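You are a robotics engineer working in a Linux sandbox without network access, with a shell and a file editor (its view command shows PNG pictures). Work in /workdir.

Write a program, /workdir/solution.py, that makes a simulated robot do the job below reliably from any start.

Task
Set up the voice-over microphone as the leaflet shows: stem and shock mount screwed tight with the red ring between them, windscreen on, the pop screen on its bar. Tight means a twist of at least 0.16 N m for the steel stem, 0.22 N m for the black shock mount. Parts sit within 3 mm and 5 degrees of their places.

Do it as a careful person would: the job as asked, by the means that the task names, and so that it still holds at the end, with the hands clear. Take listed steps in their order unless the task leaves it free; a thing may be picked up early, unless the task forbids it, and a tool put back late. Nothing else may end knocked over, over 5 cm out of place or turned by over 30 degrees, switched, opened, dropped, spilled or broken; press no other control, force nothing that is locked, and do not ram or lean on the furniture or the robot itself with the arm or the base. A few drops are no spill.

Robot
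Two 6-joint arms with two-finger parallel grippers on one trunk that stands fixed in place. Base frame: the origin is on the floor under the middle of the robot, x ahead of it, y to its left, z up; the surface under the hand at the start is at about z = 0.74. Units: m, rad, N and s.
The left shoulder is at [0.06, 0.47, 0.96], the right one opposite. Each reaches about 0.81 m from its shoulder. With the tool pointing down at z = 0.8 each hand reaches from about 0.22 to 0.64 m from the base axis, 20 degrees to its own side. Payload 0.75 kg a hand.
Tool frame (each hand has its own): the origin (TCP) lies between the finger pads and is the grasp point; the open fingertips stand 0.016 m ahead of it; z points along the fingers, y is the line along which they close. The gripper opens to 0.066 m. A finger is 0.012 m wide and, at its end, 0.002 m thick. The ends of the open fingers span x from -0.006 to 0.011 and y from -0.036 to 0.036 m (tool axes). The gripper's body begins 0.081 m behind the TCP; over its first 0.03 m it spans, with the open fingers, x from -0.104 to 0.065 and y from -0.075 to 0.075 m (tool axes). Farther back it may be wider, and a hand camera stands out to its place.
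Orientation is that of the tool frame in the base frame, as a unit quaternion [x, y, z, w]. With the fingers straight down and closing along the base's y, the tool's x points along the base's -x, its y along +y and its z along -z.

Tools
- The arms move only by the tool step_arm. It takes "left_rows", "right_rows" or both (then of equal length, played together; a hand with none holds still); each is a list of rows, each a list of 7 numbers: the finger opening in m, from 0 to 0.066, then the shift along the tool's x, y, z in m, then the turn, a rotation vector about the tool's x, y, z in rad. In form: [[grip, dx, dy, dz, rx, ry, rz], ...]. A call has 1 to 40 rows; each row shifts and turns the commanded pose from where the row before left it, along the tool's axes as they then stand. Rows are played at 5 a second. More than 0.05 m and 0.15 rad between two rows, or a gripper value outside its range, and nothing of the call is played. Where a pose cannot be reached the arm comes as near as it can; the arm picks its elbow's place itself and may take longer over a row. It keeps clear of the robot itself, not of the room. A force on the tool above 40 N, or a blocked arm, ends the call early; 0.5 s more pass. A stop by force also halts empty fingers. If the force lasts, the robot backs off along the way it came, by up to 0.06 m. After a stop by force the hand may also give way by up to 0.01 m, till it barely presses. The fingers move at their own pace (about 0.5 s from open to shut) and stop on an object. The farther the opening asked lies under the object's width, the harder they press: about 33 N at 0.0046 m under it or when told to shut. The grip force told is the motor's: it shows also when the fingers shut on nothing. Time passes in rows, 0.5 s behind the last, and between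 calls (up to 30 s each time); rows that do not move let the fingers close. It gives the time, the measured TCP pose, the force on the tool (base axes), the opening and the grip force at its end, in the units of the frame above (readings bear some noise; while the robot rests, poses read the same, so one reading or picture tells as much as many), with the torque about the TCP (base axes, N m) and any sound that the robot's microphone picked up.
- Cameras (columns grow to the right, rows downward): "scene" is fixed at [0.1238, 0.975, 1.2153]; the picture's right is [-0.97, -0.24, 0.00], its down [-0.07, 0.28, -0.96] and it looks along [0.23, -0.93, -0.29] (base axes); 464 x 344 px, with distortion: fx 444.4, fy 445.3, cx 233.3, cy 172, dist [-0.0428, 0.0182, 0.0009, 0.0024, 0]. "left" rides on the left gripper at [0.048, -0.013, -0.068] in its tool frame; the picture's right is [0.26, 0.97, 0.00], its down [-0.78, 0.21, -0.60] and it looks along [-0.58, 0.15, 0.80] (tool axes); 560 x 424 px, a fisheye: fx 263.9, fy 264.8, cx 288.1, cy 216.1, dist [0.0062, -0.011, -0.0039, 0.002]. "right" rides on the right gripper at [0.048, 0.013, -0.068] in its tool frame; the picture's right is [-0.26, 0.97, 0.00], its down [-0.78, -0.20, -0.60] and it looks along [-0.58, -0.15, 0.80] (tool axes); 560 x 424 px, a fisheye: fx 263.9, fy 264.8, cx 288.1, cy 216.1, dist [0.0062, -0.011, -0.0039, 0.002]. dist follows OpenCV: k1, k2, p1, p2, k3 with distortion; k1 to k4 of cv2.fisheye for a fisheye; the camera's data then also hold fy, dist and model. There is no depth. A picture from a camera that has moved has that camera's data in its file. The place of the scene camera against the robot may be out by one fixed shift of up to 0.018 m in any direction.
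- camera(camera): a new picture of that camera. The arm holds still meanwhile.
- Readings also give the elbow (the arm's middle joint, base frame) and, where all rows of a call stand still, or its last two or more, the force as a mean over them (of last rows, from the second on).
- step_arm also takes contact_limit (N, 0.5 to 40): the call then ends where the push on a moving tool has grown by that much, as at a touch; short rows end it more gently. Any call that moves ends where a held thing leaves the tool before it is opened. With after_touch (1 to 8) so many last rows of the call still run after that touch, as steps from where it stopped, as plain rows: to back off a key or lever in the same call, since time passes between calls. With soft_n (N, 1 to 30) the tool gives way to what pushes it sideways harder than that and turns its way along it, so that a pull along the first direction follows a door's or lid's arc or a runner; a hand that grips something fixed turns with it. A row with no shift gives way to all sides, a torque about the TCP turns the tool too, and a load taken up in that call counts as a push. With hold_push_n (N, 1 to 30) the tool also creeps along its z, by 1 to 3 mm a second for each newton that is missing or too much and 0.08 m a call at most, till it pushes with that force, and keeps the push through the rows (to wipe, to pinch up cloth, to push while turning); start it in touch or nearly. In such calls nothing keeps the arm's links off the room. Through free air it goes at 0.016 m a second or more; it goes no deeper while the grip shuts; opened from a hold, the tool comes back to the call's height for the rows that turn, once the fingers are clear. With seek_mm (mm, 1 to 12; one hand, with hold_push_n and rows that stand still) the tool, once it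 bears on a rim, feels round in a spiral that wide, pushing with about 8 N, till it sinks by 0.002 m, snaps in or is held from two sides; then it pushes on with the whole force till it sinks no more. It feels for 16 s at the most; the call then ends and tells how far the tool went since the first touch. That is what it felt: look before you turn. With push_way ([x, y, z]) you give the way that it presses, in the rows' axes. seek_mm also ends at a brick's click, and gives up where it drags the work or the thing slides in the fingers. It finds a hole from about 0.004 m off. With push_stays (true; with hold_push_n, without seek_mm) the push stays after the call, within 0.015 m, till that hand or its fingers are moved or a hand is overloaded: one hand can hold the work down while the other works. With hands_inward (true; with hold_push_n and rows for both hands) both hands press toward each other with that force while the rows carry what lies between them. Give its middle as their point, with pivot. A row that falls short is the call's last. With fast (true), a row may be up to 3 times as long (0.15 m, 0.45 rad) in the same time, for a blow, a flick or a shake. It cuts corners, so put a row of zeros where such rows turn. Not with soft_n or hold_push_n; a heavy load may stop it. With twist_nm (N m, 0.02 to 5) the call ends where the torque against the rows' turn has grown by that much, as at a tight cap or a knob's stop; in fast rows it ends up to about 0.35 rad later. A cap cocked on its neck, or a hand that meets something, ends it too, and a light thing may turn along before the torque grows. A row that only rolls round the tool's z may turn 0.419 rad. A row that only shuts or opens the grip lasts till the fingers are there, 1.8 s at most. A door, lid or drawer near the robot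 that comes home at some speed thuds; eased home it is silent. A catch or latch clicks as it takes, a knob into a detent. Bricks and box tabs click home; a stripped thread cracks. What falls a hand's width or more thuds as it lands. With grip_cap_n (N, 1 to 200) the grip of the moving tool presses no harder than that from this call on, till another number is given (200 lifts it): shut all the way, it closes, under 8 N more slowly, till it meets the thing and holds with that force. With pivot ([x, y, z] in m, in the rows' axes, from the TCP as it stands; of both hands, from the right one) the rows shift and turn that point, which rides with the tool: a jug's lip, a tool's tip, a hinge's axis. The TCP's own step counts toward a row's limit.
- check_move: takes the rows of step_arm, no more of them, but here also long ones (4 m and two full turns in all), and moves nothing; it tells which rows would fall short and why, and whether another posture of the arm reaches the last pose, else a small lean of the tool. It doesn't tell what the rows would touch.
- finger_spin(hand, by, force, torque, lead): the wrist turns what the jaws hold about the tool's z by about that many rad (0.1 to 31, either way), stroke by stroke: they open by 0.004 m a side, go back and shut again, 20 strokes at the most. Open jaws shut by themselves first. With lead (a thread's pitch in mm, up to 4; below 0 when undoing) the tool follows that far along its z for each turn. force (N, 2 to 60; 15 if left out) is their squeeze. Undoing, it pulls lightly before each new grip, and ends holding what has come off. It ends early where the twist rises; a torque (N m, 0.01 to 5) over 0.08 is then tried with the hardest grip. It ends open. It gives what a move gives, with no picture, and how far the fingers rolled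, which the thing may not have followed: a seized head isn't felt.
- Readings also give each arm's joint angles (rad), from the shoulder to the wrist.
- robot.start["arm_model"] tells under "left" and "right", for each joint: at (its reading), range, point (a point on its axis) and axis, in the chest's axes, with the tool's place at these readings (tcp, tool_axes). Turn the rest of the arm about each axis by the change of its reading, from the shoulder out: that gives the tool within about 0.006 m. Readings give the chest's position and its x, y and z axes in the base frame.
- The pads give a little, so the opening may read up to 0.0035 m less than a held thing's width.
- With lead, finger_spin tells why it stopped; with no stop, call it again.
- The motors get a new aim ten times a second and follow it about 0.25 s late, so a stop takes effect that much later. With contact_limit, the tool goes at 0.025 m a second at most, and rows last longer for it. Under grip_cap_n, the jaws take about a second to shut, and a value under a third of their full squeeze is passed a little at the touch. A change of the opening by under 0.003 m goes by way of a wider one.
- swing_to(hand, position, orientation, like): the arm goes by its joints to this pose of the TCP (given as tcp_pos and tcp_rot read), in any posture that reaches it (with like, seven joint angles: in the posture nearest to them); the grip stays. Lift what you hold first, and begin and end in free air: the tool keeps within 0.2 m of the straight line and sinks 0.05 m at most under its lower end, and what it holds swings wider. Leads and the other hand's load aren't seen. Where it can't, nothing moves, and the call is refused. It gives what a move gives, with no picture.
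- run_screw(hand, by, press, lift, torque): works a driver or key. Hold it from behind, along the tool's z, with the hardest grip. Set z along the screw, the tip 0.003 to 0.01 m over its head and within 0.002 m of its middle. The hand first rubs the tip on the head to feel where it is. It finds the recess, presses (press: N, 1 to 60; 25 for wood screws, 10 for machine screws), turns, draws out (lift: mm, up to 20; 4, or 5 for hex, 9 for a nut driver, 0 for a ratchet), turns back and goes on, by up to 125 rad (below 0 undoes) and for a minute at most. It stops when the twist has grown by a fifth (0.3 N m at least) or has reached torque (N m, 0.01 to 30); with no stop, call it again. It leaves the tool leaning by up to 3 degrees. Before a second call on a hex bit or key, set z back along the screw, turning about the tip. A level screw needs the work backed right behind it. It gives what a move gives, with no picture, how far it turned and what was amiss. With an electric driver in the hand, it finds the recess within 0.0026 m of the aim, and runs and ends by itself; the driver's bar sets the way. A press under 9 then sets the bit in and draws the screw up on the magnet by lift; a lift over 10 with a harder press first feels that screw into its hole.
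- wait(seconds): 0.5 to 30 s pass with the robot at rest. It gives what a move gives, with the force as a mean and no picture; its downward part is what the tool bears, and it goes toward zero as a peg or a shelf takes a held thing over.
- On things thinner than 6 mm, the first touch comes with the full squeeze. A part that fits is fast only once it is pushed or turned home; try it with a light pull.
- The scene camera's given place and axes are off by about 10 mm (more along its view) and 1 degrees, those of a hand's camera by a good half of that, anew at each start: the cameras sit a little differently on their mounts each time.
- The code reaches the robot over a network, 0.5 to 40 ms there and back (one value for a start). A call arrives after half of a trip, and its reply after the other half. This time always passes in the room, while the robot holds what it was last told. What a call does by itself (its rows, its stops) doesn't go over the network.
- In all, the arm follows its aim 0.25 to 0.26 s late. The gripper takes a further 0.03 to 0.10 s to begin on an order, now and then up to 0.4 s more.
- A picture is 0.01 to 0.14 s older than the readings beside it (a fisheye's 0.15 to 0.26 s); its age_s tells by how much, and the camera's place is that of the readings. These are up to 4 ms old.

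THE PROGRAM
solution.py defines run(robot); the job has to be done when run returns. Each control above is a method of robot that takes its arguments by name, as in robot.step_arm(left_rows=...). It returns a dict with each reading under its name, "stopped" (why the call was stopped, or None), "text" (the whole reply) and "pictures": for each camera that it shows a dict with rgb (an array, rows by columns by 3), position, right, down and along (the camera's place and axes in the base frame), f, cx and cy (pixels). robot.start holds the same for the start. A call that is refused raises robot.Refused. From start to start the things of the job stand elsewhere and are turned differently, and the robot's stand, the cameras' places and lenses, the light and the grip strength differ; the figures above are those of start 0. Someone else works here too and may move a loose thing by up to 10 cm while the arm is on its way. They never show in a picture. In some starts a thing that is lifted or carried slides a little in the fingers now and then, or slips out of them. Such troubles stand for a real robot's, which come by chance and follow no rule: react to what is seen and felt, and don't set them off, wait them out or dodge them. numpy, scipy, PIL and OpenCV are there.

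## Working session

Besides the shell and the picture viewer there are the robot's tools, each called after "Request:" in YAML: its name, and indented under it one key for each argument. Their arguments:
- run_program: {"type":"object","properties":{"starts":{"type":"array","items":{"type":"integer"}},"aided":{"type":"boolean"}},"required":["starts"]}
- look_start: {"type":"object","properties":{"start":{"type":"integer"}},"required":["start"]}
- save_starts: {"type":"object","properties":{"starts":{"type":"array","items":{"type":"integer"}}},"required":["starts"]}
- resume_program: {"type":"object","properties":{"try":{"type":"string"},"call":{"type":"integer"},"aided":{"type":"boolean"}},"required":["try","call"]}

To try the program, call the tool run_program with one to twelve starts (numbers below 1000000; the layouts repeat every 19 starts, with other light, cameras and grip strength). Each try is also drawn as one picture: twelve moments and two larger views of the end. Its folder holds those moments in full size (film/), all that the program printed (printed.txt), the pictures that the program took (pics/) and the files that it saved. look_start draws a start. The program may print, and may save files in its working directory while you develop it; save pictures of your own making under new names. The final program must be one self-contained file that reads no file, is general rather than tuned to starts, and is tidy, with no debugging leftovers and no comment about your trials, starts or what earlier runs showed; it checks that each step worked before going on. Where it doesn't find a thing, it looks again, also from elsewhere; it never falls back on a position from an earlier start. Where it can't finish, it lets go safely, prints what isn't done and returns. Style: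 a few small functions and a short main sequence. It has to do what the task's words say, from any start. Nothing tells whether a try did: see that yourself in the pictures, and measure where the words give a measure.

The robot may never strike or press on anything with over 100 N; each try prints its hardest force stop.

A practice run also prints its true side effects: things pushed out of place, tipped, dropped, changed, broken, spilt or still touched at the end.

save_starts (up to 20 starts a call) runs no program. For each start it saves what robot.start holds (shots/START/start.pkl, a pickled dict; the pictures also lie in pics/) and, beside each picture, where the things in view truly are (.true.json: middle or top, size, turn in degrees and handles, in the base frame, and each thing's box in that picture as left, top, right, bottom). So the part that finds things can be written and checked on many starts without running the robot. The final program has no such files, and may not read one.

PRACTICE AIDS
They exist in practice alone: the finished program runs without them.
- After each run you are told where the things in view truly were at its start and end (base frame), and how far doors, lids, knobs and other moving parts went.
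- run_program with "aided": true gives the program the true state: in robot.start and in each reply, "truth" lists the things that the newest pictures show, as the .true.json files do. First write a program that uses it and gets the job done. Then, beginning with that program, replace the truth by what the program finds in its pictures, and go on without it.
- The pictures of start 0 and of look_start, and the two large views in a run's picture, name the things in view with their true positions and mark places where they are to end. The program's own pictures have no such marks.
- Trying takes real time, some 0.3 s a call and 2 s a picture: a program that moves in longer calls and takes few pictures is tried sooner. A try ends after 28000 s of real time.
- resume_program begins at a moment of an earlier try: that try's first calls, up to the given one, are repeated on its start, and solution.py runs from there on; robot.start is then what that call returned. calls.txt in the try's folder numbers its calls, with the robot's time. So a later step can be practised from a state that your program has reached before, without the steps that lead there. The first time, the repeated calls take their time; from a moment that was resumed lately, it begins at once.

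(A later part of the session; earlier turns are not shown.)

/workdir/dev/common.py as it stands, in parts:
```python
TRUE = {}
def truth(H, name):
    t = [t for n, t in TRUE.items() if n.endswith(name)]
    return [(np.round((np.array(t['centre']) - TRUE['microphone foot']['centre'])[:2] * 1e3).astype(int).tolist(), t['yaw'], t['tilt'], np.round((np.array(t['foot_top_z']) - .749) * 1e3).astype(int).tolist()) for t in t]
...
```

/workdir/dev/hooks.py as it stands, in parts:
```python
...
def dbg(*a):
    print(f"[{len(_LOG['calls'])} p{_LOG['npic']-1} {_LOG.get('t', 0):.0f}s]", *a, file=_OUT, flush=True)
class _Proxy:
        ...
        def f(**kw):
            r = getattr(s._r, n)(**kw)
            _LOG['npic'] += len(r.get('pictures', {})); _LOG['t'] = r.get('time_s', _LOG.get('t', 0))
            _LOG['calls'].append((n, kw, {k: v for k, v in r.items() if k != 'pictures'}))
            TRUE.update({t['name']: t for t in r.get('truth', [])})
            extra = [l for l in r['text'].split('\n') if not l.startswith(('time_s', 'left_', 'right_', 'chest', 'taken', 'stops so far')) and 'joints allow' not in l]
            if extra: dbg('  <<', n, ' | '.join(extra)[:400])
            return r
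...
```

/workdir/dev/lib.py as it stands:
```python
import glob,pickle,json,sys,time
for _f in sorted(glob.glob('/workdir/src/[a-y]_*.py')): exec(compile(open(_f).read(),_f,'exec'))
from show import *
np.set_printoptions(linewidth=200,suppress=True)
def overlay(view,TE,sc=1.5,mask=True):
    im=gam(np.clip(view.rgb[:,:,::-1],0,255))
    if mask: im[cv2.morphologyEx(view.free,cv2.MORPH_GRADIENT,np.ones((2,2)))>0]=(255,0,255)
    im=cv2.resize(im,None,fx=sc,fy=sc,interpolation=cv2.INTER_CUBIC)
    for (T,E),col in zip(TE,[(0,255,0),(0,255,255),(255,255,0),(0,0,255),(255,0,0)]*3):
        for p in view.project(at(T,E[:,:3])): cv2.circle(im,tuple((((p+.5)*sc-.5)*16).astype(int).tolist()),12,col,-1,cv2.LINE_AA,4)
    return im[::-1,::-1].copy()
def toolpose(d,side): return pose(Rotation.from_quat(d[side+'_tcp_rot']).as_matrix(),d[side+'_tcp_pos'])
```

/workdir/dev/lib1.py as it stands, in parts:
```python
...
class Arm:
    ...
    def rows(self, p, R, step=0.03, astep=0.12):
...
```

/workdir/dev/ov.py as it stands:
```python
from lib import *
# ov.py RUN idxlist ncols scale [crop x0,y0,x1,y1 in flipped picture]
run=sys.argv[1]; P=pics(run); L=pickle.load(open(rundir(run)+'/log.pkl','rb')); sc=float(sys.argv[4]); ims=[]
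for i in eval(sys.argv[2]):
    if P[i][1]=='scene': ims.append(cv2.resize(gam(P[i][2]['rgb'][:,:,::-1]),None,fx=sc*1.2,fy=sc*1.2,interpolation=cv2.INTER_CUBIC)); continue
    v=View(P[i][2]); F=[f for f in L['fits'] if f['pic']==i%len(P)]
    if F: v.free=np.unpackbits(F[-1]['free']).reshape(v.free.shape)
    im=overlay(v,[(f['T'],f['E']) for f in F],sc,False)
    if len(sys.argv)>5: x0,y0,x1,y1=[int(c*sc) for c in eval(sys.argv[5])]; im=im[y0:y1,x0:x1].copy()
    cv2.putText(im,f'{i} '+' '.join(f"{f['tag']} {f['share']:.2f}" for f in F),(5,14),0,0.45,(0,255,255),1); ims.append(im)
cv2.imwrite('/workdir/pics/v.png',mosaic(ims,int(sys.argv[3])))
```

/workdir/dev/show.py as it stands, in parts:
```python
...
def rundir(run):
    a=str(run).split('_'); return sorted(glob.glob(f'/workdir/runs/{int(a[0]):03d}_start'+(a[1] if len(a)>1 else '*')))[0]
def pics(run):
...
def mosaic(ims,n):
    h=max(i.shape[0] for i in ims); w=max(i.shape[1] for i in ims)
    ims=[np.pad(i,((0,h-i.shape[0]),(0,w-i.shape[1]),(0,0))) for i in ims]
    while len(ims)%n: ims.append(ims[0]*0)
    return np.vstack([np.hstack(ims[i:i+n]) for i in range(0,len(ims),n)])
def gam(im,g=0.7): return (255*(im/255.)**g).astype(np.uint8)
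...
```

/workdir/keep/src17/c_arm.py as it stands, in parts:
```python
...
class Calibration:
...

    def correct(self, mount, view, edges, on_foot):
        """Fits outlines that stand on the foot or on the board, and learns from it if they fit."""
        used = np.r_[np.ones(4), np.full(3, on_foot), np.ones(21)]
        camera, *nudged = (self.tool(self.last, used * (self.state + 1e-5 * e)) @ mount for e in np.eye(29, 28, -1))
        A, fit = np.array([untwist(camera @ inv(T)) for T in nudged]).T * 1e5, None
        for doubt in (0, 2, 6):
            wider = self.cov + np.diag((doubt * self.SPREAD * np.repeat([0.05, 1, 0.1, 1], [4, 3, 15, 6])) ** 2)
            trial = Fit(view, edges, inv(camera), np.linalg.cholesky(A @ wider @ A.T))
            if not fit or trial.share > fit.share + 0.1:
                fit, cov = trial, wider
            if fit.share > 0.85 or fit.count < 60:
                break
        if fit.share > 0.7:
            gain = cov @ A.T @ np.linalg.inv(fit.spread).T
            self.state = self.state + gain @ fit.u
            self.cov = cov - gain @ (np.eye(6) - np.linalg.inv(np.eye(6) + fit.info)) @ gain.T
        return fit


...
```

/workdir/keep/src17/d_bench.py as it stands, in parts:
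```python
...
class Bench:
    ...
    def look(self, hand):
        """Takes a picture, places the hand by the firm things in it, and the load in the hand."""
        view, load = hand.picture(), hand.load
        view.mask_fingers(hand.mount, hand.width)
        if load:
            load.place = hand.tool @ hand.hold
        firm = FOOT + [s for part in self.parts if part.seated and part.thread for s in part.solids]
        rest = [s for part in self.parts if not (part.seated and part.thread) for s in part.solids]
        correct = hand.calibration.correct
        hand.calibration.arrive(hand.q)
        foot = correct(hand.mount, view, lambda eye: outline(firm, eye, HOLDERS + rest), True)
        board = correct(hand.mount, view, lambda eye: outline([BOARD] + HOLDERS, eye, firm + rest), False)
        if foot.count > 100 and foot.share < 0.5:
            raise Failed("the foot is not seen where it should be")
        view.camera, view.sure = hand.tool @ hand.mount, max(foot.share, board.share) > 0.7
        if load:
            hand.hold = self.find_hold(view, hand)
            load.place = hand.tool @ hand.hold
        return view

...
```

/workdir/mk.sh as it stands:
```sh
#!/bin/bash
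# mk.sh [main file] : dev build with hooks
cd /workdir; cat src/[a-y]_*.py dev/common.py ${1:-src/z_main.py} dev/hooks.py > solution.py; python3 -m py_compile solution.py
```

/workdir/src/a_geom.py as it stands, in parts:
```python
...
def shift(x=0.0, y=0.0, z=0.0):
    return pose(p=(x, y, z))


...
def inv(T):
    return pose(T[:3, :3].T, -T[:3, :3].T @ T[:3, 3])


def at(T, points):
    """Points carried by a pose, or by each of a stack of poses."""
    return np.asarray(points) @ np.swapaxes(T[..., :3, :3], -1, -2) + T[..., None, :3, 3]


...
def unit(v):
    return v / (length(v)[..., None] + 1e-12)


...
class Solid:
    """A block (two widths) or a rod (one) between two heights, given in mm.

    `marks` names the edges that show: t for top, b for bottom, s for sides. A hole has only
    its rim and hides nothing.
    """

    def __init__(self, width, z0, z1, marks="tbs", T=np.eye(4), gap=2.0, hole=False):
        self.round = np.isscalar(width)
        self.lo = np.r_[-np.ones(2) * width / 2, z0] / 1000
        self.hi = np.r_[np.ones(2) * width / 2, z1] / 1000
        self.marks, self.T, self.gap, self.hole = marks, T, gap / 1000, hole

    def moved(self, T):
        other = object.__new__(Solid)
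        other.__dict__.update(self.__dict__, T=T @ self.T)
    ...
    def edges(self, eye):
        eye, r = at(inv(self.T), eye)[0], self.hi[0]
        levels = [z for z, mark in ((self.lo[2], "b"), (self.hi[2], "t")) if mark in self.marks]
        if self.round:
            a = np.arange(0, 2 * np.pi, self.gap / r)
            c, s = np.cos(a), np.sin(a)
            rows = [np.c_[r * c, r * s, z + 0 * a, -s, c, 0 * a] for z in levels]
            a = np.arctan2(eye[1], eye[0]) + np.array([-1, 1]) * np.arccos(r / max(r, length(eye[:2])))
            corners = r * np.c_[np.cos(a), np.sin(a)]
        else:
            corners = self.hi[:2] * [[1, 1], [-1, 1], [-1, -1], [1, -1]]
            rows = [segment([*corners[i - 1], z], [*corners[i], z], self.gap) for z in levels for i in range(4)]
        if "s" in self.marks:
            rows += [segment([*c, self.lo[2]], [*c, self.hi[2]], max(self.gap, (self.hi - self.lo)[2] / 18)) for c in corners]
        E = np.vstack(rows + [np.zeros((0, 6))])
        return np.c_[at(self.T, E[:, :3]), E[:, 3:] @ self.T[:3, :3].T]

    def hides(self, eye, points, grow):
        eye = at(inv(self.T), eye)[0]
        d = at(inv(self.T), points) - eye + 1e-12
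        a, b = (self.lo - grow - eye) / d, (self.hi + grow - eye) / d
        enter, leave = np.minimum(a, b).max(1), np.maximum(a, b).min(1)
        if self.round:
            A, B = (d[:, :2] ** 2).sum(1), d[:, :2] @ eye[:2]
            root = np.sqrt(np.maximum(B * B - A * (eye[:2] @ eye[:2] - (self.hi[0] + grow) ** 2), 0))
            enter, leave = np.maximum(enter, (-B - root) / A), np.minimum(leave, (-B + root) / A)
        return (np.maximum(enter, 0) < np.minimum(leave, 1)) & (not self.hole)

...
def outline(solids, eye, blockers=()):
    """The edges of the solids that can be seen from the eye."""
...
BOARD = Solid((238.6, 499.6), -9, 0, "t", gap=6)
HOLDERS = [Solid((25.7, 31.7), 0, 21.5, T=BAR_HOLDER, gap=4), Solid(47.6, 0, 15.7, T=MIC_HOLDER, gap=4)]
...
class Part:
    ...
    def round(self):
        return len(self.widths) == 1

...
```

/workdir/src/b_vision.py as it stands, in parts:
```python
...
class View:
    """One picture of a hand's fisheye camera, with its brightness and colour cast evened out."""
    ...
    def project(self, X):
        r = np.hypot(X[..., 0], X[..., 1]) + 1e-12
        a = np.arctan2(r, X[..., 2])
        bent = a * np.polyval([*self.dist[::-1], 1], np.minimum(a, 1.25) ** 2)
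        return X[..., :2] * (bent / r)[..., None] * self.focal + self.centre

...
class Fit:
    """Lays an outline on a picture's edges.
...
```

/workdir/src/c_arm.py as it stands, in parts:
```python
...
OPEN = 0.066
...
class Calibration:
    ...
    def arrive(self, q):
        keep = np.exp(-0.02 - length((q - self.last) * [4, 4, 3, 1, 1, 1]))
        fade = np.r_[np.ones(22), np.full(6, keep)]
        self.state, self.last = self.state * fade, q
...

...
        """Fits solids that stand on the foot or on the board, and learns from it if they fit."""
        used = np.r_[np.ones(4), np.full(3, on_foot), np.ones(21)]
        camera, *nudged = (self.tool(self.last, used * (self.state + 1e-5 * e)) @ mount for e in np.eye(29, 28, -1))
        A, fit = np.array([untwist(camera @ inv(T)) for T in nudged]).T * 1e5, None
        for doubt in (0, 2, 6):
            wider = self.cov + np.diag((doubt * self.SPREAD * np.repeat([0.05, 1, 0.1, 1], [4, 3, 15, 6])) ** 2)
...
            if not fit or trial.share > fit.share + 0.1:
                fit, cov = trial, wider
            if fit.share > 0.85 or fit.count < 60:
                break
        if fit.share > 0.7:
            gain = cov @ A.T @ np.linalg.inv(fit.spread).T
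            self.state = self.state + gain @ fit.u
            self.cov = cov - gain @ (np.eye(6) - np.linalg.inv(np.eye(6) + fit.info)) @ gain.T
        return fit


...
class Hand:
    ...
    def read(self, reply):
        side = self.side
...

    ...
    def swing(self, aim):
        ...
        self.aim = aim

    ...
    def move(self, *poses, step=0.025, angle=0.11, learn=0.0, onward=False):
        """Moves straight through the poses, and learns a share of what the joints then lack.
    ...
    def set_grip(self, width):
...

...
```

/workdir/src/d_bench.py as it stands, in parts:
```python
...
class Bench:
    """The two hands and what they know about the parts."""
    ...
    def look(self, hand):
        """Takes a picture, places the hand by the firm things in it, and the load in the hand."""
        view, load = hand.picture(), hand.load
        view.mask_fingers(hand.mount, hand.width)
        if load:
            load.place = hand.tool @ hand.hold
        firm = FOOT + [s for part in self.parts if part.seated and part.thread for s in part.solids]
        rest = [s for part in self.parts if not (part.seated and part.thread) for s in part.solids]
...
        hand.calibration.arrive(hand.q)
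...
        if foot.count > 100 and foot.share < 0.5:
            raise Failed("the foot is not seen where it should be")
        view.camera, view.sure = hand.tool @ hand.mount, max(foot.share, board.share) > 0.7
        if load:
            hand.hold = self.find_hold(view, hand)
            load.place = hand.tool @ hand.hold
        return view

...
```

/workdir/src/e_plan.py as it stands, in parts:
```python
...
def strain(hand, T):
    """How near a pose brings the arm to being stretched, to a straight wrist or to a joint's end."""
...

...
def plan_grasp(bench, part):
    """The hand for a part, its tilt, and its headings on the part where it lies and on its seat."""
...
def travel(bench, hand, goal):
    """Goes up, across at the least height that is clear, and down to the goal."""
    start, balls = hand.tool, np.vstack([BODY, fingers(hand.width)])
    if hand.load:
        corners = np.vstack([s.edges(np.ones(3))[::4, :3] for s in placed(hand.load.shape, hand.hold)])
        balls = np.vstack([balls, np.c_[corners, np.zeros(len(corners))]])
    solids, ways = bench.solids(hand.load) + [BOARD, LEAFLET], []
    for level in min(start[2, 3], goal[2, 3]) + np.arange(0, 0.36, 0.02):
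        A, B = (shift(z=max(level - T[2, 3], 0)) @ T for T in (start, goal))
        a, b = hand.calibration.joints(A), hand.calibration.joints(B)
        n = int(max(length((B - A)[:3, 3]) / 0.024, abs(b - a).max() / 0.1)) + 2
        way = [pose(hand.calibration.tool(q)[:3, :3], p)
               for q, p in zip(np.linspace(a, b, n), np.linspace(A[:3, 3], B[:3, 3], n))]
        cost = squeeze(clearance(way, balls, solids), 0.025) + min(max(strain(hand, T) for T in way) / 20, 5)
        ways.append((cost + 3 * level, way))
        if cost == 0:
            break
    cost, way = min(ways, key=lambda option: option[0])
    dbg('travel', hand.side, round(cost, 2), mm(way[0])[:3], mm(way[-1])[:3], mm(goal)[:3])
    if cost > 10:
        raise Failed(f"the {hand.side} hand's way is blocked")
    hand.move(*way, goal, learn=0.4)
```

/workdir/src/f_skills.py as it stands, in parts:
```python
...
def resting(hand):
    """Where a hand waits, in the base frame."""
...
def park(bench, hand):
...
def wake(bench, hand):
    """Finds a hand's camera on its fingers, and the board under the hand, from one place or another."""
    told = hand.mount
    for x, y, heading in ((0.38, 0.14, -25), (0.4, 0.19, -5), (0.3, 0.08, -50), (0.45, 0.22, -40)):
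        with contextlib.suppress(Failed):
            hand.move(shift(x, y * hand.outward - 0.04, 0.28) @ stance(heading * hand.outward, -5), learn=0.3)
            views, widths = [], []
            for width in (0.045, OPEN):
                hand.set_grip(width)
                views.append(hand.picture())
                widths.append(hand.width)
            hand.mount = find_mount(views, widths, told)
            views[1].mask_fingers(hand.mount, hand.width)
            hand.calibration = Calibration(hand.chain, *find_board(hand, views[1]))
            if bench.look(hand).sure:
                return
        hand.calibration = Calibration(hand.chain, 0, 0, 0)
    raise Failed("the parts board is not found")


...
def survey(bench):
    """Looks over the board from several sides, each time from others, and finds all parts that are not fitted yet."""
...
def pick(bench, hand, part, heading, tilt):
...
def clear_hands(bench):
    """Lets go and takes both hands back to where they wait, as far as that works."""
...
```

```bash
cd /workdir && python3 - <<'EOF'
p='src/f_skills.py'; s=open(p).read()
s=s.replace("((0.38, 0.14, -25), (0.43, 0.03, -10), (0.33, 0.08, -50), (0.45, 0.2, -35))","((0.38, 0.14, -25), (0.4, 0.19, -5), (0.3, 0.08, -50), (0.45, 0.22, -40))")
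open(p,'w').write(s)
p='src/e_plan.py'; s=open(p).read()
s=s.replace("max(strain(hand, T) for T in way) / 20","min(max(strain(hand, T) for T in way) / 20, 5)")
open(p,'w').write(s)
p='src/d_bench.py'; s=open(p).read()
s=s.replace("""        correct = hand.calibration.correct
        hand.calibration.arrive(hand.q)
        foot = correct(hand.mount, view, lambda eye: outline(firm, eye, HOLDERS + rest), True)
        board = correct(hand.mount, view, lambda eye: outline([BOARD] + HOLDERS, eye, firm + rest), False)
""","""        correct = functools.partial(hand.calibration.correct, hand.mount, view)
        hand.calibration.arrive(hand.q)
        foot = correct(firm, HOLDERS + rest, on_foot=True)
        board = correct([BOARD] + HOLDERS, firm + rest, on_foot=False)
        if foot.share <= 0.7 < board.share:
            foot = correct(firm, HOLDERS + rest, on_foot=True)
""")
open(p,'w').write(s)
p='src/c_arm.py'; s=open(p).read()
s=s.replace("""    def correct(self, mount, view, edges, on_foot):
        \"\"\"Fits outlines that stand""","""    def correct(self, mount, view, solids, blockers, on_foot):
        \"\"\"Fits solids that stand""")
s=s.replace("trial = Fit(view, edges, inv(camera), np.linalg.cholesky(A @ wider @ A.T))","trial = Fit(view, lambda eye: outline(solids, eye, blockers), inv(camera), np.linalg.cholesky(A @ wider @ A.T))")
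open(p,'w').write(s)
EOF
cat > dev/t8.py <<'EOF'
def run(robot):
    bench = Bench(robot)
    rng = np.random.default_rng(int(1e4 * sum(robot.start['left_tcp_pos'])))
    for hand in bench.hands:
        hand.swing(resting(hand))
    for hand in bench.hands:
        wake(bench, hand)
        park(bench, hand)
    survey(bench)
    for part in bench.parts[::-1]:
        try:
            hand, tilt, take, put = plan_grasp(bench, part)
            pick(bench, hand, part, take, tilt)
            s = max(rng.uniform(-0.5, 1), 0)
            hand.move(shift(*(0.3 * s * (part.seat - part.place)[:2, 3]), 0.08 * s) @ hand.tool)
            hand.load = None
            hand.set_grip(hand.width + 0.004)
            robot.wait(seconds=3)
            hand.set_grip(OPEN)
            part.place = None
        except Failed as e:
            dbg('FAILED', e)
        clear_hands(bench)
        robot.camera(camera='scene')
        dbg('DROPPED', part.name, round(s, 2), truth(None, part.name))
    survey(bench)
    dbg('END', [(n, t['centre'], t['tilt']) for n, t in TRUE.items()])
EOF
./mk.sh dev/t8.py
```

```text
(no output)
```

Request:
run_program:
  starts: [201,202,203,204,205,207]
  aided: true

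```text
start 201: the program ran to its end; ended at 341 s after 241 calls; force stops 0; side effects: none; picture: runs/023_start201/film.png
truly, at the start (base frame, m): red damper ring middle [0.305, 0.048, 0.755], turned -118.0 degrees; silver microphone middle [0.425, -0.245, 0.814], turned -90.0 degrees; blue windscreen middle [0.415, -0.325, 0.778], turned -90.0 degrees; flat steel bar middle [0.295, -0.24, 0.824], turned -90.0 degrees; round pop screen middle [0.305, -0.315, 0.806], turned -90.0 degrees; steel stem middle [0.315, -0.034, 0.789], turned -73.0 degrees; black shock mount middle [0.41, 0.02, 0.77], turned -90.0 degrees; microphone foot middle [0.365, -0.13, 0.764], turned -90.0 degrees; microphone parts board middle [0.365, -0.13, 0.755], turned -90.0 degrees; microphone leaflet middle [0.689, -0.215, 0.873], turned -92.0 degrees; black thumb nut middle [0.445, 0.385, 0.757], turned -90.0 degrees
truly, at the end (base frame, m): red damper ring middle [0.307, 0.051, 0.755], turned -118.0 degrees; silver microphone middle [0.424, -0.245, 0.814], turned -90.0 degrees; blue windscreen middle [0.417, -0.323, 0.778], turned -90.0 degrees; flat steel bar middle [0.296, -0.318, 0.766], turned 90.0 degrees; round pop screen middle [0.309, -0.291, 0.806], turned -90.0 degrees; steel stem middle [0.315, -0.035, 0.789], turned -73.0 degrees; black shock mount middle [0.405, -0.021, 0.77], turned -84.0 degrees; microphone foot middle [0.365, -0.13, 0.764], turned -90.0 degrees; silver sleeve middle [0.445, 0.445, 0.792], turned -90.0 degrees; silver sleeve middle [0.445, 0.5, 0.792], turned -90.0 degrees; microphone parts board middle [0.365, -0.13, 0.755], turned -90.0 degrees; silver sleeve middle [0.51, 0.445, 0.792], turned -90.0 degrees; silver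 sleeve middle [0.51, 0.5, 0.792], turned -90.0 degrees; black thumb nut middle [0.445, 0.385, 0.757], turned -90.0 degrees; black thumb nut middle [0.505, 0.385, 0.757], turned -90.0 degrees; white dust filter middle [0.625, 0.435, 0.802], turned -90.0 degrees

start 202: the program ran to its end; ended at 358 s after 247 calls; force stops 0; side effects: none; picture: runs/023_start202/film.png
truly, at the start (base frame, m): red damper ring middle [0.337, 0.129, 0.755], turned -100.0 degrees; silver microphone middle [0.475, -0.195, 0.814], turned -90.0 degrees; blue windscreen middle [0.452, -0.257, 0.778], turned -84.0 degrees; flat steel bar middle [0.345, -0.19, 0.824], turned -90.0 degrees; round pop screen middle [0.355, -0.265, 0.806], turned -90.0 degrees; steel stem middle [0.345, 0.03, 0.789], turned -90.0 degrees; black shock mount middle [0.46, 0.07, 0.77], turned -90.0 degrees; microphone foot middle [0.415, -0.08, 0.764], turned -90.0 degrees; microphone parts board middle [0.415, -0.08, 0.755], turned -90.0 degrees; microphone leaflet middle [0.661, -0.113, 0.873], turned -87.0 degrees
truly, at the end (base frame, m): red damper ring middle [0.338, 0.13, 0.755], turned -100.0 degrees; silver microphone middle [0.47, -0.181, 0.83], turned -89.0 degrees; blue windscreen middle [0.452, -0.244, 0.778], turned -84.0 degrees; flat steel bar middle [0.345, -0.189, 0.824], turned -90.0 degrees; round pop screen middle [0.357, -0.245, 0.806], turned -90.0 degrees; steel stem middle [0.364, 0.007, 0.789], turned -90.0 degrees; black shock mount middle [0.451, 0.035, 0.77], turned -64.0 degrees; microphone foot middle [0.415, -0.08, 0.764], turned -90.0 degrees; microphone parts board middle [0.415, -0.08, 0.755], turned -90.0 degrees; silver sleeve middle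 [0.495, 0.495, 0.792], turned -90.0 degrees; silver sleeve middle [0.495, 0.55, 0.792], turned -90.0 degrees; black thumb nut middle [0.495, 0.435, 0.757], turned -90.0 degrees; silver sleeve middle [0.56, 0.495, 0.792], turned -90.0 degrees; silver sleeve middle [0.56, 0.55, 0.792], turned -90.0 degrees; microphone leaflet middle [0.661, -0.113, 0.873], turned -87.0 degrees; black thumb nut middle [0.555, 0.435, 0.757], turned -90.0 degrees

start 203: the program crashed; ended at 365 s after 250 calls; force stops 0; side effects: none; picture: runs/023_start203/film.png
truly, at the start (base frame, m): red damper ring middle [0.295, 0.16, 0.755], turned -90.0 degrees; silver microphone middle [0.425, -0.145, 0.814], turned -90.0 degrees; blue windscreen middle [0.415, -0.225, 0.778], turned -90.0 degrees; flat steel bar middle [0.295, -0.14, 0.824], turned -90.0 degrees; round pop screen middle [0.305, -0.215, 0.806], turned -90.0 degrees; steel stem middle [0.295, 0.08, 0.789], turned -90.0 degrees; black shock mount middle [0.403, 0.139, 0.77], turned -108.0 degrees; microphone foot middle [0.365, -0.03, 0.764], turned -90.0 degrees; microphone parts board middle [0.365, -0.03, 0.755], turned -90.0 degrees; microphone leaflet middle [0.657, -0.088, 0.873], turned -97.0 degrees
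truly, at the end (base frame, m): red damper ring middle [0.3, 0.155, 0.755], turned -85.0 degrees; silver microphone middle [0.426, -0.146, 0.814], turned -90.0 degrees; blue windscreen middle [0.408, -0.189, 0.778], turned -83.0 degrees; flat steel bar middle [0.385, -0.113, 0.752], turned -79.0 degrees; round pop screen middle [0.307, -0.186, 0.806], turned -89.0 degrees; steel stem middle [0.249, 0.045, 0.761], turned -28.0 degrees; black shock mount middle [0.403, 0.137, 0.77], turned -107.0 degrees; microphone foot middle [0.365, -0.03, 0.764], turned -90.0 degrees; microphone parts board middle [0.365, -0.03, 0.755], turned -90.0 degrees; silver sleeve middle [0.445, 0.545, 0.792], turned -90.0 degrees; silver sleeve middle [0.445, 0.6, 0.792], turned -90.0 degrees; black thumb nut middle [0.445, 0.485, 0.757], turned -90.0 degrees; silver sleeve middle [0.51, 0.545, 0.792], turned -90.0 degrees; silver sleeve middle [0.51, 0.6, 0.792], turned -90.0 degrees; black thumb nut middle [0.505, 0.485, 0.757], turned -90.0 degrees; black thumb nut middle [0.565, 0.485, 0.757], turned -90.0 degrees
Traceback (most recent call last):
  File "solution.py", line 1150, in run
    _run0(_Proxy(robot))
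    ~~~~~^^^^^^^^^^^^^^^
  File "solution.py", line 1113, in run
    dbg('END', [(n, t['centre'], t['tilt']) for n, t in TRUE.items()])
                                 ~^^^^^^^^
KeyError: 'tilt'

start 204: the program crashed; ended at 338 s after 237 calls; force stops 0; side effects: none; picture: runs/023_start204/film.png
truly, at the start (base frame, m): red damper ring middle [0.445, 0.21, 0.755], turned -90.0 degrees; silver microphone middle [0.575, -0.095, 0.814], turned -90.0 degrees; blue windscreen middle [0.576, -0.177, 0.778], turned -63.0 degrees; flat steel bar middle [0.445, -0.09, 0.824], turned -90.0 degrees; round pop screen middle [0.455, -0.165, 0.806], turned -90.0 degrees; steel stem middle [0.445, 0.13, 0.789], turned -90.0 degrees; black shock mount middle [0.568, 0.186, 0.77], turned -23.0 degrees; microphone foot middle [0.515, 0.02, 0.764], turned -90.0 degrees; microphone parts board middle [0.515, 0.02, 0.755], turned -90.0 degrees; microphone leaflet middle [0.797, -0.06, 0.873], turned -89.0 degrees; black thumb nut middle [0.595, 0.535, 0.757], turned -90.0 degrees
truly, at the end (base frame, m): red damper ring middle [0.446, 0.21, 0.755], turned -92.0 degrees; silver microphone middle [0.525, -0.016, 0.785], turned -161.0 degrees; blue windscreen middle [0.494, -0.269, 0.765], turned -31.0 degrees; flat steel bar middle [0.445, -0.09, 0.824], turned -90.0 degrees; round pop screen middle [0.455, -0.164, 0.806], turned -90.0 degrees; steel stem middle [0.457, 0.116, 0.789], turned -90.0 degrees; black shock mount middle [0.57, 0.186, 0.77], turned -23.0 degrees; microphone foot middle [0.515, 0.02, 0.764], turned -90.0 degrees; microphone parts board middle [0.515, 0.02, 0.755], turned -90.0 degrees; microphone leaflet middle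 [0.797, -0.06, 0.873], turned -89.0 degrees; silver sleeve middle [0.595, 0.595, 0.792], turned -90.0 degrees; black thumb nut middle [0.595, 0.535, 0.757], turned -90.0 degrees; silver sleeve middle [0.595, 0.65, 0.792], turned -90.0 degrees; silver sleeve middle [0.66, 0.595, 0.792], turned -90.0 degrees; black thumb nut middle [0.655, 0.535, 0.757], turned -90.0 degrees
Traceback (most recent call last):
  File "solution.py", line 1150, in run
    _run0(_Proxy(robot))
    ~~~~~^^^^^^^^^^^^^^^
  File "solution.py", line 1113, in run
    dbg('END', [(n, t['centre'], t['tilt']) for n, t in TRUE.items()])
                                 ~^^^^^^^^
KeyError: 'tilt'

start 205: the program ran to its end; ended at 346 s after 240 calls; force stops 0; side effects: none; picture: runs/023_start205/film.png
truly, at the start (base frame, m): red damper ring middle [0.295, 0.21, 0.755], turned -90.0 degrees; silver microphone middle [0.425, -0.095, 0.814], turned -90.0 degrees; blue windscreen middle [0.418, -0.166, 0.778], turned -117.0 degrees; flat steel bar middle [0.295, -0.09, 0.824], turned -90.0 degrees; round pop screen middle [0.305, -0.165, 0.806], turned -90.0 degrees; steel stem middle [0.296, 0.146, 0.789], turned 22.0 degrees; black shock mount middle [0.41, 0.17, 0.77], turned -90.0 degrees; microphone foot middle [0.365, 0.02, 0.764], turned -90.0 degrees; microphone parts board middle [0.365, 0.02, 0.755], turned -90.0 degrees; microphone leaflet middle [0.639, -0.03, 0.873], turned -87.0 degrees
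truly, at the end (base frame, m): red damper ring middle [0.306, 0.193, 0.755], turned -87.0 degrees; silver microphone middle [0.344, -0.024, 0.785], turned -3.0 degrees; blue windscreen middle [0.406, -0.279, 0.765], turned -7.0 degrees; flat steel bar middle [0.292, -0.09, 0.824], turned -90.0 degrees; round pop screen middle [0.31, -0.141, 0.806], turned -94.0 degrees; steel stem middle [0.32, 0.113, 0.789], turned 21.0 degrees; black shock mount middle [0.411, 0.17, 0.77], turned -90.0 degrees; microphone foot middle [0.365, 0.02, 0.764], turned -90.0 degrees; microphone parts board middle [0.365, 0.02, 0.755], turned -90.0 degrees; silver sleeve middle [0.445, 0.595, 0.792], turned -90.0 degrees; black thumb nut middle [0.445, 0.535, 0.757], turned -90.0 degrees; silver sleeve middle [0.51, 0.595, 0.792], turned -90.0 degrees; silver sleeve middle [0.445, 0.65, 0.792], turned -90.0 degrees; black thumb nut middle [0.505, 0.535, 0.757], turned -90.0 degrees; microphone leaflet middle [0.639, -0.03, 0.873], turned -87.0 degrees; silver sleeve middle [0.51, 0.65, 0.792], turned -90.0 degrees

start 207: the program crashed; ended at 349 s after 241 calls; force stops 0; side effects: none; picture: runs/023_start207/film.png
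truly, at the start (base frame, m): red damper ring middle [0.395, 0.16, 0.755], turned -90.0 degrees; silver microphone middle [0.525, -0.145, 0.814], turned -90.0 degrees; blue windscreen middle [0.497, -0.236, 0.778], turned 45.0 degrees; flat steel bar middle [0.395, -0.14, 0.824], turned -90.0 degrees; round pop screen middle [0.405, -0.215, 0.806], turned -90.0 degrees; steel stem middle [0.408, 0.07, 0.789], turned -148.0 degrees; black shock mount middle [0.51, 0.12, 0.77], turned -90.0 degrees; microphone foot middle [0.465, -0.03, 0.764], turned -90.0 degrees; microphone parts board middle [0.465, -0.03, 0.755], turned -90.0 degrees
truly, at the end (base frame, m): red damper ring middle [0.416, 0.121, 0.755], turned -90.0 degrees; silver microphone middle [0.552, -0.197, 0.775], turned -163.0 degrees; blue windscreen middle [0.5, -0.213, 0.778], turned 33.0 degrees; flat steel bar middle [0.399, -0.043, 0.775], turned -107.0 degrees; round pop screen middle [0.408, -0.18, 0.806], turned -93.0 degrees; steel stem middle [0.416, 0.057, 0.789], turned -148.0 degrees; black shock mount middle [0.51, 0.12, 0.77], turned -90.0 degrees; microphone foot middle [0.465, -0.03, 0.764], turned -90.0 degrees; microphone parts board middle [0.465, -0.03, 0.755], turned -90.0 degrees; silver sleeve middle [0.545, 0.545, 0.792], turned -90.0 degrees; black thumb nut middle [0.545, 0.485, 0.757], turned -90.0 degrees; silver sleeve middle [0.545, 0.6, 0.792], turned -90.0 degrees; microphone leaflet middle [0.773, -0.114, 0.873], turned -89.0 degrees; silver sleeve middle [0.61, 0.545, 0.792], turned -90.0 degrees; black thumb nut middle [0.605, 0.485, 0.757], turned -90.0 degrees; silver sleeve middle [0.61, 0.6, 0.792], turned -90.0 degrees
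Traceback (most recent call last):
  File "solution.py", line 1150, in run
    _run0(_Proxy(robot))
    ~~~~~^^^^^^^^^^^^^^^
  File "solution.py", line 1113, in run
    dbg('END', [(n, t['centre'], t['tilt']) for n, t in TRUE.items()])
                                 ~^^^^^^^^
KeyError: 'tilt'
```

```bash
cd /workdir; for d in runs/023_*; do echo ${d: -3}; grep found $d/dbg.txt | tail -7 | sed -E "s/ +/ /g; s/^\[[^]]*\] found //" | grep -E "None|, ([1-9][0-9]*), \[" ; grep FAILED $d/dbg.txt; done; cd dev; python3 - <<'EOF'
from show import *
ims=[]
for r,idx in (('23_201',[-3]),('23_202',[-2]),('23_203',[-2]),('23_204',[-3]),('23_205',[-2]),('23_207',[-3])):
    P=pics(r)
    for i in idx: ims.append(gam(P[i][2]['rgb'][::-1,::-1,::-1])[90:,40:-40])
cv2.imwrite('/workdir/pics/v.png',mosaic(ims,3))
EOF
```

```text
201
bar None [([-69, -188], 90.0, 100, [-2, 36])]
202
shock mount None [([36, 115], -64.0, 59, [-23, 66])]
203
bar None [([20, -83], -79.0, 90, [0, 6])]
stem None [([-116, 75], -28.0, 90, [-6, 30])]
204
windscreen [ -15.26 -292.93 -9. 0. 0. 0. ] [([-21, -289], -31.0, 90, [-18, 49])]
microphone None [([10, -36], -161.0, 90, [14, 57])]
[75 p20 121s] FAILED the foot is not seen where it should be
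205
bar None [([-73, -110], -90.0, 2, [0, 150])]
windscreen None [([41, -299], -7.0, 90, [-13, 44])]
microphone None [([-21, -44], -3.0, 90, [14, 58])]
[84 p23 132s] FAILED the bar is no longer where it was
207
bar None [([-66, -13], -107.0, 90, [20, 32])]
microphone None [([87, -167], -163.0, 100, [-7, 59])]
```

View /workdir/pics/v.png

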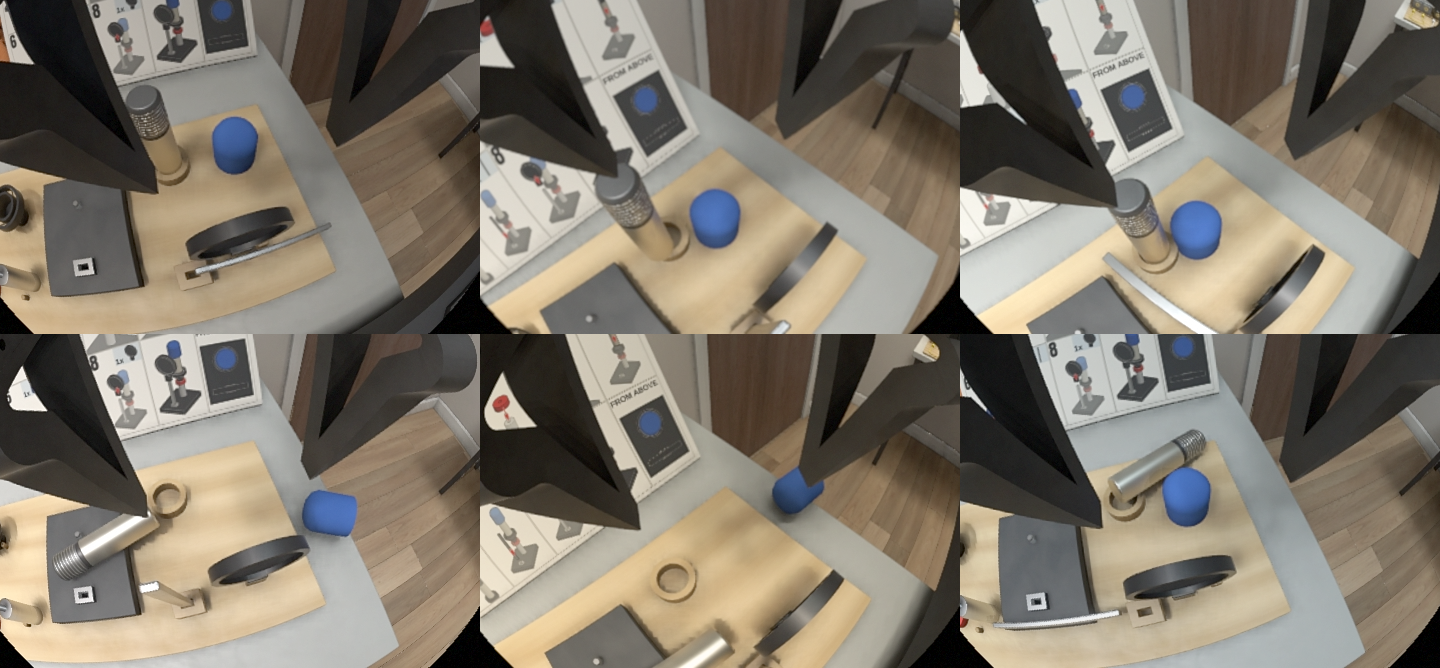

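```bash
cd /workdir && grep -B9 FAILED runs/023_start204/dbg.txt | sed -E "s/ +/ /g" | cut -c1-170; grep -B12 FAILED runs/023_start205/dbg.txt | sed -E "s/ +/ /g" | cut -c1-150; grep "match bar" runs/023_start205/dbg.txt | head -2 | sed -E "s/ +/ /g"; cd dev; python3 ov.py 23_204 "[20]" 1 1.3; cp ../pics/v.png ../pics/v1.png;  python3 ov.py 23_205 "[23]" 1 1.3; python3 -c "
import cv2,numpy as np
cv2.imwrite('/workdir/pics/v.png',np.hstack([cv2.imread('/workdir/pics/v1.png'),cv2.imread('/workdir/pics/v.png')]))"
```

```text
[72 p19 118s] fit correct: share 0.94 n 176 |u| 0.8 d [-0.1 -0.2 0.1 -0.2 0.3 -0.6]
[72 p19 118s] fit fit:bar share 0.92 n 63 |u| 0.2 d [ 0.1 -0. 0. 0. 0. -0.8]
[73 p19 120s] home [-0.1 2. -0.6] [-0.1 -0.1 -0. ]
[75 p20 121s] fit correct: share 0.43 n 218 |u| 0.7 d [-0.2 -0.1 -0.4 -0.4 0.1 0.3]
[75 p20 121s] fit correct: share 0.45 n 224 |u| 0.4 d [ 0. 0.7 -0.8 -0.7 -0.6 4.1]
[75 p20 121s] fit correct: share 0.34 n 241 |u| 2.9 d [ 4.8 -5. 6.8 -35. -61.5 99.7]
[75 p20 121s] fit correct: share 0.47 n 159 |u| 0.7 d [-0.2 -0.1 -0.4 -0.6 -0.2 0. ]
[75 p20 121s] fit correct: share 0.48 n 160 |u| 0.5 d [-0.3 -0.1 -0.3 -2.5 -4.5 1.5]
[75 p20 121s] fit correct: share 0.49 n 160 |u| 0.4 d [ -0.4 -0.4 0.3 -5. -10.7 2.7]
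[75 p20 121s] FAILED the foot is not seen where it should be
[75 p20 123s] fit fit:bar share 0.97 n 77 |u| 0.4 d [ -0.3 0.4 -0. 0. 0. -14. ]
[78 p21 125s] fit correct: share 1.00 n 56 |u| 0.6 d [ 0.2 0.1 -0. -0.1 0.1 0.5]
[78 p21 125s] fit correct: share 0.96 n 142 |u| 0.8 d [ 0.1 0.1 0.1 -0.1 0.3 0.5]
[78 p21 125s] fit fit:bar share 0.99 n 77 |u| 0.6 d [-0.3 0.4 -0.1 0. 0. -0.3]
[79 p21 127s] home [11.2 -0.1 13.6] [-1.4 -0.9 0.9]
[81 p22 128s] fit correct: share 0.98 n 44 |u| 0.5 d [ 0.1 -0.2 0.2 0.1 -0.1 0.2]
[81 p22 128s] fit correct: share 0.91 n 140 |u| 0.8 d [ 0. 0.1 0.1 -0.8 -0.6 -0.2]
[81 p22 128s] fit fit:bar share 0.84 n 70 |u| 0.4 d [0.2 0.2 0. 0. 0. 1.4]
[82 p22 131s] home [ -7.7 0.9 -10.5] [ 1.2 0.6 -0.7]
[84 p23 132s] fit correct: share 0.96 n 53 |u| 0.7 d [-0.2 0.3 -0.1 -0.1 0.1 0.8]
[84 p23 132s] fit correct: share 0.92 n 142 |u| 0.9 d [-0.1 0.1 0.3 0.5 -0.6 0. ]
[84 p23 132s] fit fit:bar share 0.21 n 39 |u| 0.4 d [-0.4 -0.1 0. 0. 0. 0. ]
[84 p23 132s] FAILED the bar is no longer where it was
[41 p11 61s] match bar 0.83 [ -69.77 -110.13 0. 0. 0. -0.52] ['0.91/77', '0.00/0', '0.00/0', '0.79/77', '0.00/0', '0.94/77']
[240 p62 346s] match bar 0.48 [ -73.02 -107.62 -0.05 0. 0. 2.39] ['0.00/0', '0.00/0', '0.00/0', '0.53/77', '0.00/0', '0.52/77']
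```

View /workdir/pics/v.png

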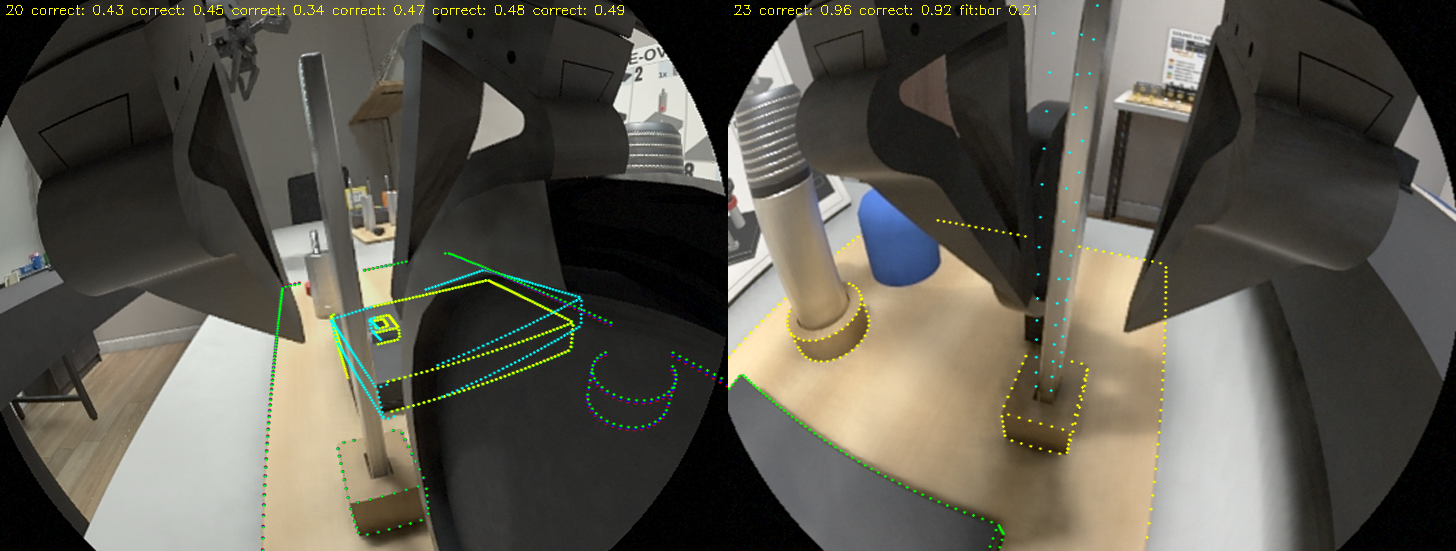

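```bash
cd /workdir && rm -rf keep/src23 && cp -r src keep/src23 && python3 - <<'EOF'
p='src/a_geom.py'; s=open(p).read()
s=s.replace('''    `marks` names the edges that show: t for top, b for bottom, s for sides. A hole has only
    its rim and hides nothing.
    """

    def __init__(self, width, z0, z1, marks="tbs", T=np.eye(4), gap=2.0, hole=False):''','''    `marks` names the edges that show: t for top, b for bottom, s for sides. A hole has only
    its rim and hides nothing. A rod may bear a rounded cap that is `dome` high.
    """

    def __init__(self, width, z0, z1, marks="tbs", T=np.eye(4), gap=2.0, hole=False, dome=0):''')
s=s.replace('''        self.marks, self.T, self.gap, self.hole = marks, T, gap / 1000, hole
''','''        self.marks, self.T, self.gap, self.hole, self.dome = marks, T, gap / 1000, hole, dome / 1000
''')
s=s.replace('''            a = np.arctan2(eye[1], eye[0]) + np.array''','''            if self.dome:
                rows.append(self.skyline(eye, np.c_[c, s, 0 * a]))
            a = np.arctan2(eye[1], eye[0]) + np.array''')
s=s.replace('''    def hides(self, eye, points, grow):''','''    def skyline(self, eye, outward):
        """Where the line of sight grazes the cap."""
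        core = (self.hi[0] - self.dome) * outward + self.hi * [0, 0, 1]
        sight = unit(core - eye)
        normal = unit(np.cross(sight, np.cross(outward, [0, 0, 1])))
        normal *= np.sign((normal * outward).sum(1))[:, None]
        return np.c_[core + self.dome * normal, np.cross(normal, sight)][normal[:, 2] > 0]

    def hides(self, eye, points, grow):''')
open(p,'w').write(s)
EOF
cd dev && cat > dome.py <<'EOF'
from lib import *
def dbg(*a): pass
r=type('R',(),{})(); r.start=pickle.load(open('../shots/1/start.pkl','rb'))
ims=[]
for run in ('22_206',):
    L=pickle.load(open(rundir(run)+'/log.pkl','rb')); P=pics(run)
    for name,mk in (('windscreen',lambda c,h:[Solid(49.6,0,h-c,"bs",dome=c)]),('microphone',lambda c,h:[Solid(31.9,0,88),Solid(31.7,88,h-c,"s",dome=c)])):
        F={f['pic']:f for f in L['fits'] if f['tag']=='fit:'+name and f['share']>.9}
        for k in (sorted(F)[0],sorted(F)[1],sorted(F)[-1]):
            v=View(P[k][2]); T=F[k]['T']; h=58 if name[0]=='w' else 130
            im=overlay(v,[(T,outline(mk(c,h),inv(T)[:3,3])) for c in ((14,) if h<100 else (5,))],2,False)
            px=v.project(at(T,[0,0,h/1000-.02]))[0]; x,y=int(1120-2*px[0]),int(848-2*px[1]); im=np.pad(im,((300,300),(300,300),(0,0)))
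            ims.append(im[y+100:y+500,x+100:x+500])
cv2.imwrite('/workdir/pics/v.png',mosaic(ims,3))
EOF
python3 dome.py
```

```text
(no output)
```

View /workdir/pics/v.png

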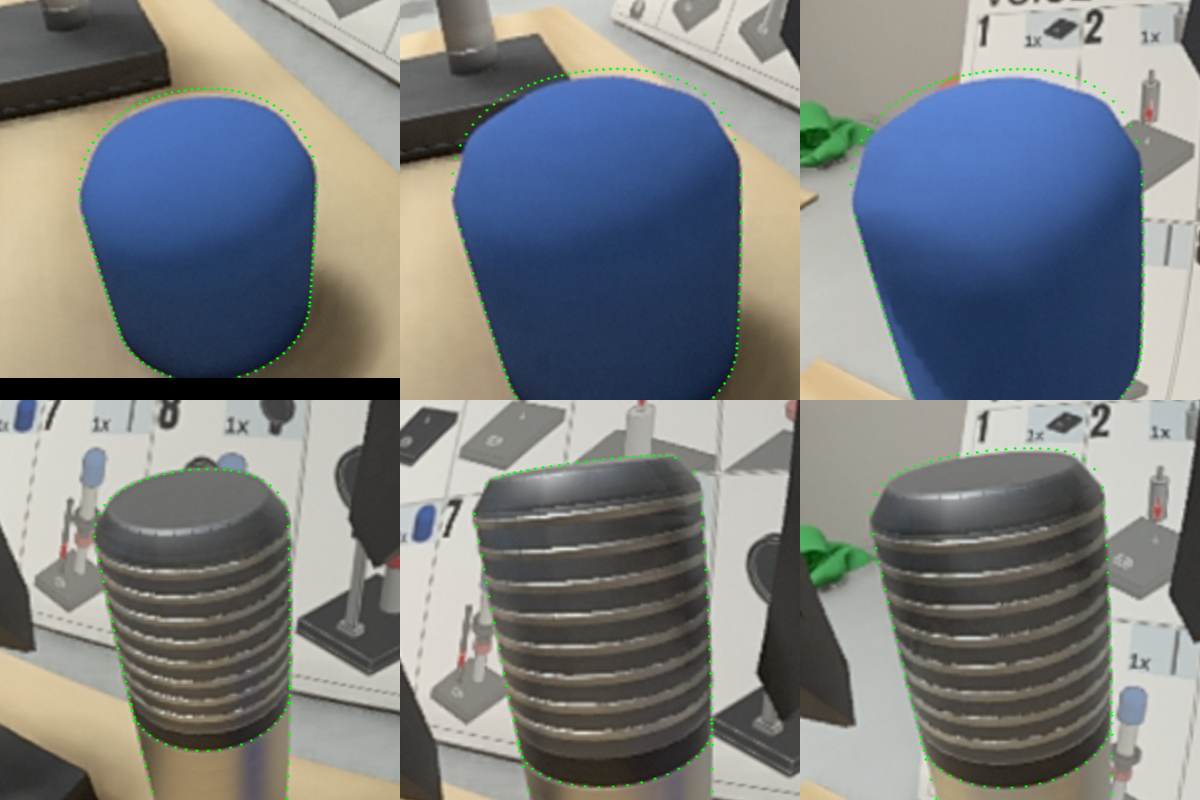

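```bash
cd /workdir/dev && cat > dome2.py <<'EOF'
from lib import *
C={'windscreen':[],'microphone':[]}
for run in ('22_206','22_236','22_208'):
    L=pickle.load(open(rundir(run)+'/log.pkl','rb')); P=pics(run)
    for name in C:
        F={f['pic']:f for f in L['fits'] if f['tag']=='fit:'+name and f['share']>.85}
        C[name]+=[(View(P[k][2]),F[k]) for k in (sorted(F)[0],sorted(F)[1],sorted(F)[-1])]
def test(name,S,tag):
    R=[]
    for v,f in C[name]:
        v.free=np.unpackbits(f['free']).reshape(v.free.shape)
        fit=Fit(v,lambda e:outline(S,e),f['T'],np.diag([.001,.001,.001,.005,.005,.001])); R.append((fit.share,fit.score/fit.count,fit.u[2]))
    print(name,tag,np.mean(R,0).round(3),np.min(R,0)[0].round(2))
for c in (15,16,17,18,19,20): test('windscreen',[Solid(49.6,0,58-c,"bs",dome=c)],c)
for d in (23,24,25,26,27): test('microphone',[Solid(31.9,0,88),Solid(31.7,88,125,"s"),Solid(d,125,130,"t")],d)
for b in (88.5,89): test('microphone',[Solid(31.9,0,b),Solid(31.7,b,125,"s"),Solid(25,125,130,"t")],b)
for c in (5,6,7): test('microphone',[Solid(31.9,0,88),Solid(31.7,88,130-c,"s",dome=c)],c)
EOF
python3 dome2.py
```

```text
windscreen 15 [ 0.905  0.56  -0.842] 0.7
windscreen 16 [ 0.962  0.595 -0.677] 0.88
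windscreen 17 [ 0.945  0.651 -0.116] 0.88
windscreen 18 [0.937 0.682 0.385] 0.88
windscreen 19 [0.909 0.684 0.733] 0.82
windscreen 20 [0.882 0.653 1.182] 0.76
microphone 23 [0.771 0.439 0.284] 0.7
microphone 24 [0.811 0.445 0.187] 0.77
microphone 25 [ 0.842  0.453 -0.026] 0.8
microphone 26 [ 0.835  0.455 -0.126] 0.8
microphone 27 [ 0.798  0.421 -0.193] 0.71
microphone 88.5 [ 0.841  0.481 -0.012] 0.81
microphone 89 [ 0.841  0.467 -0.054] 0.73
microphone 5 [ 0.836  0.479 -0.087] 0.77
microphone 6 [0.847 0.49  0.244] 0.78
microphone 7 [0.843 0.487 0.558] 0.8
```

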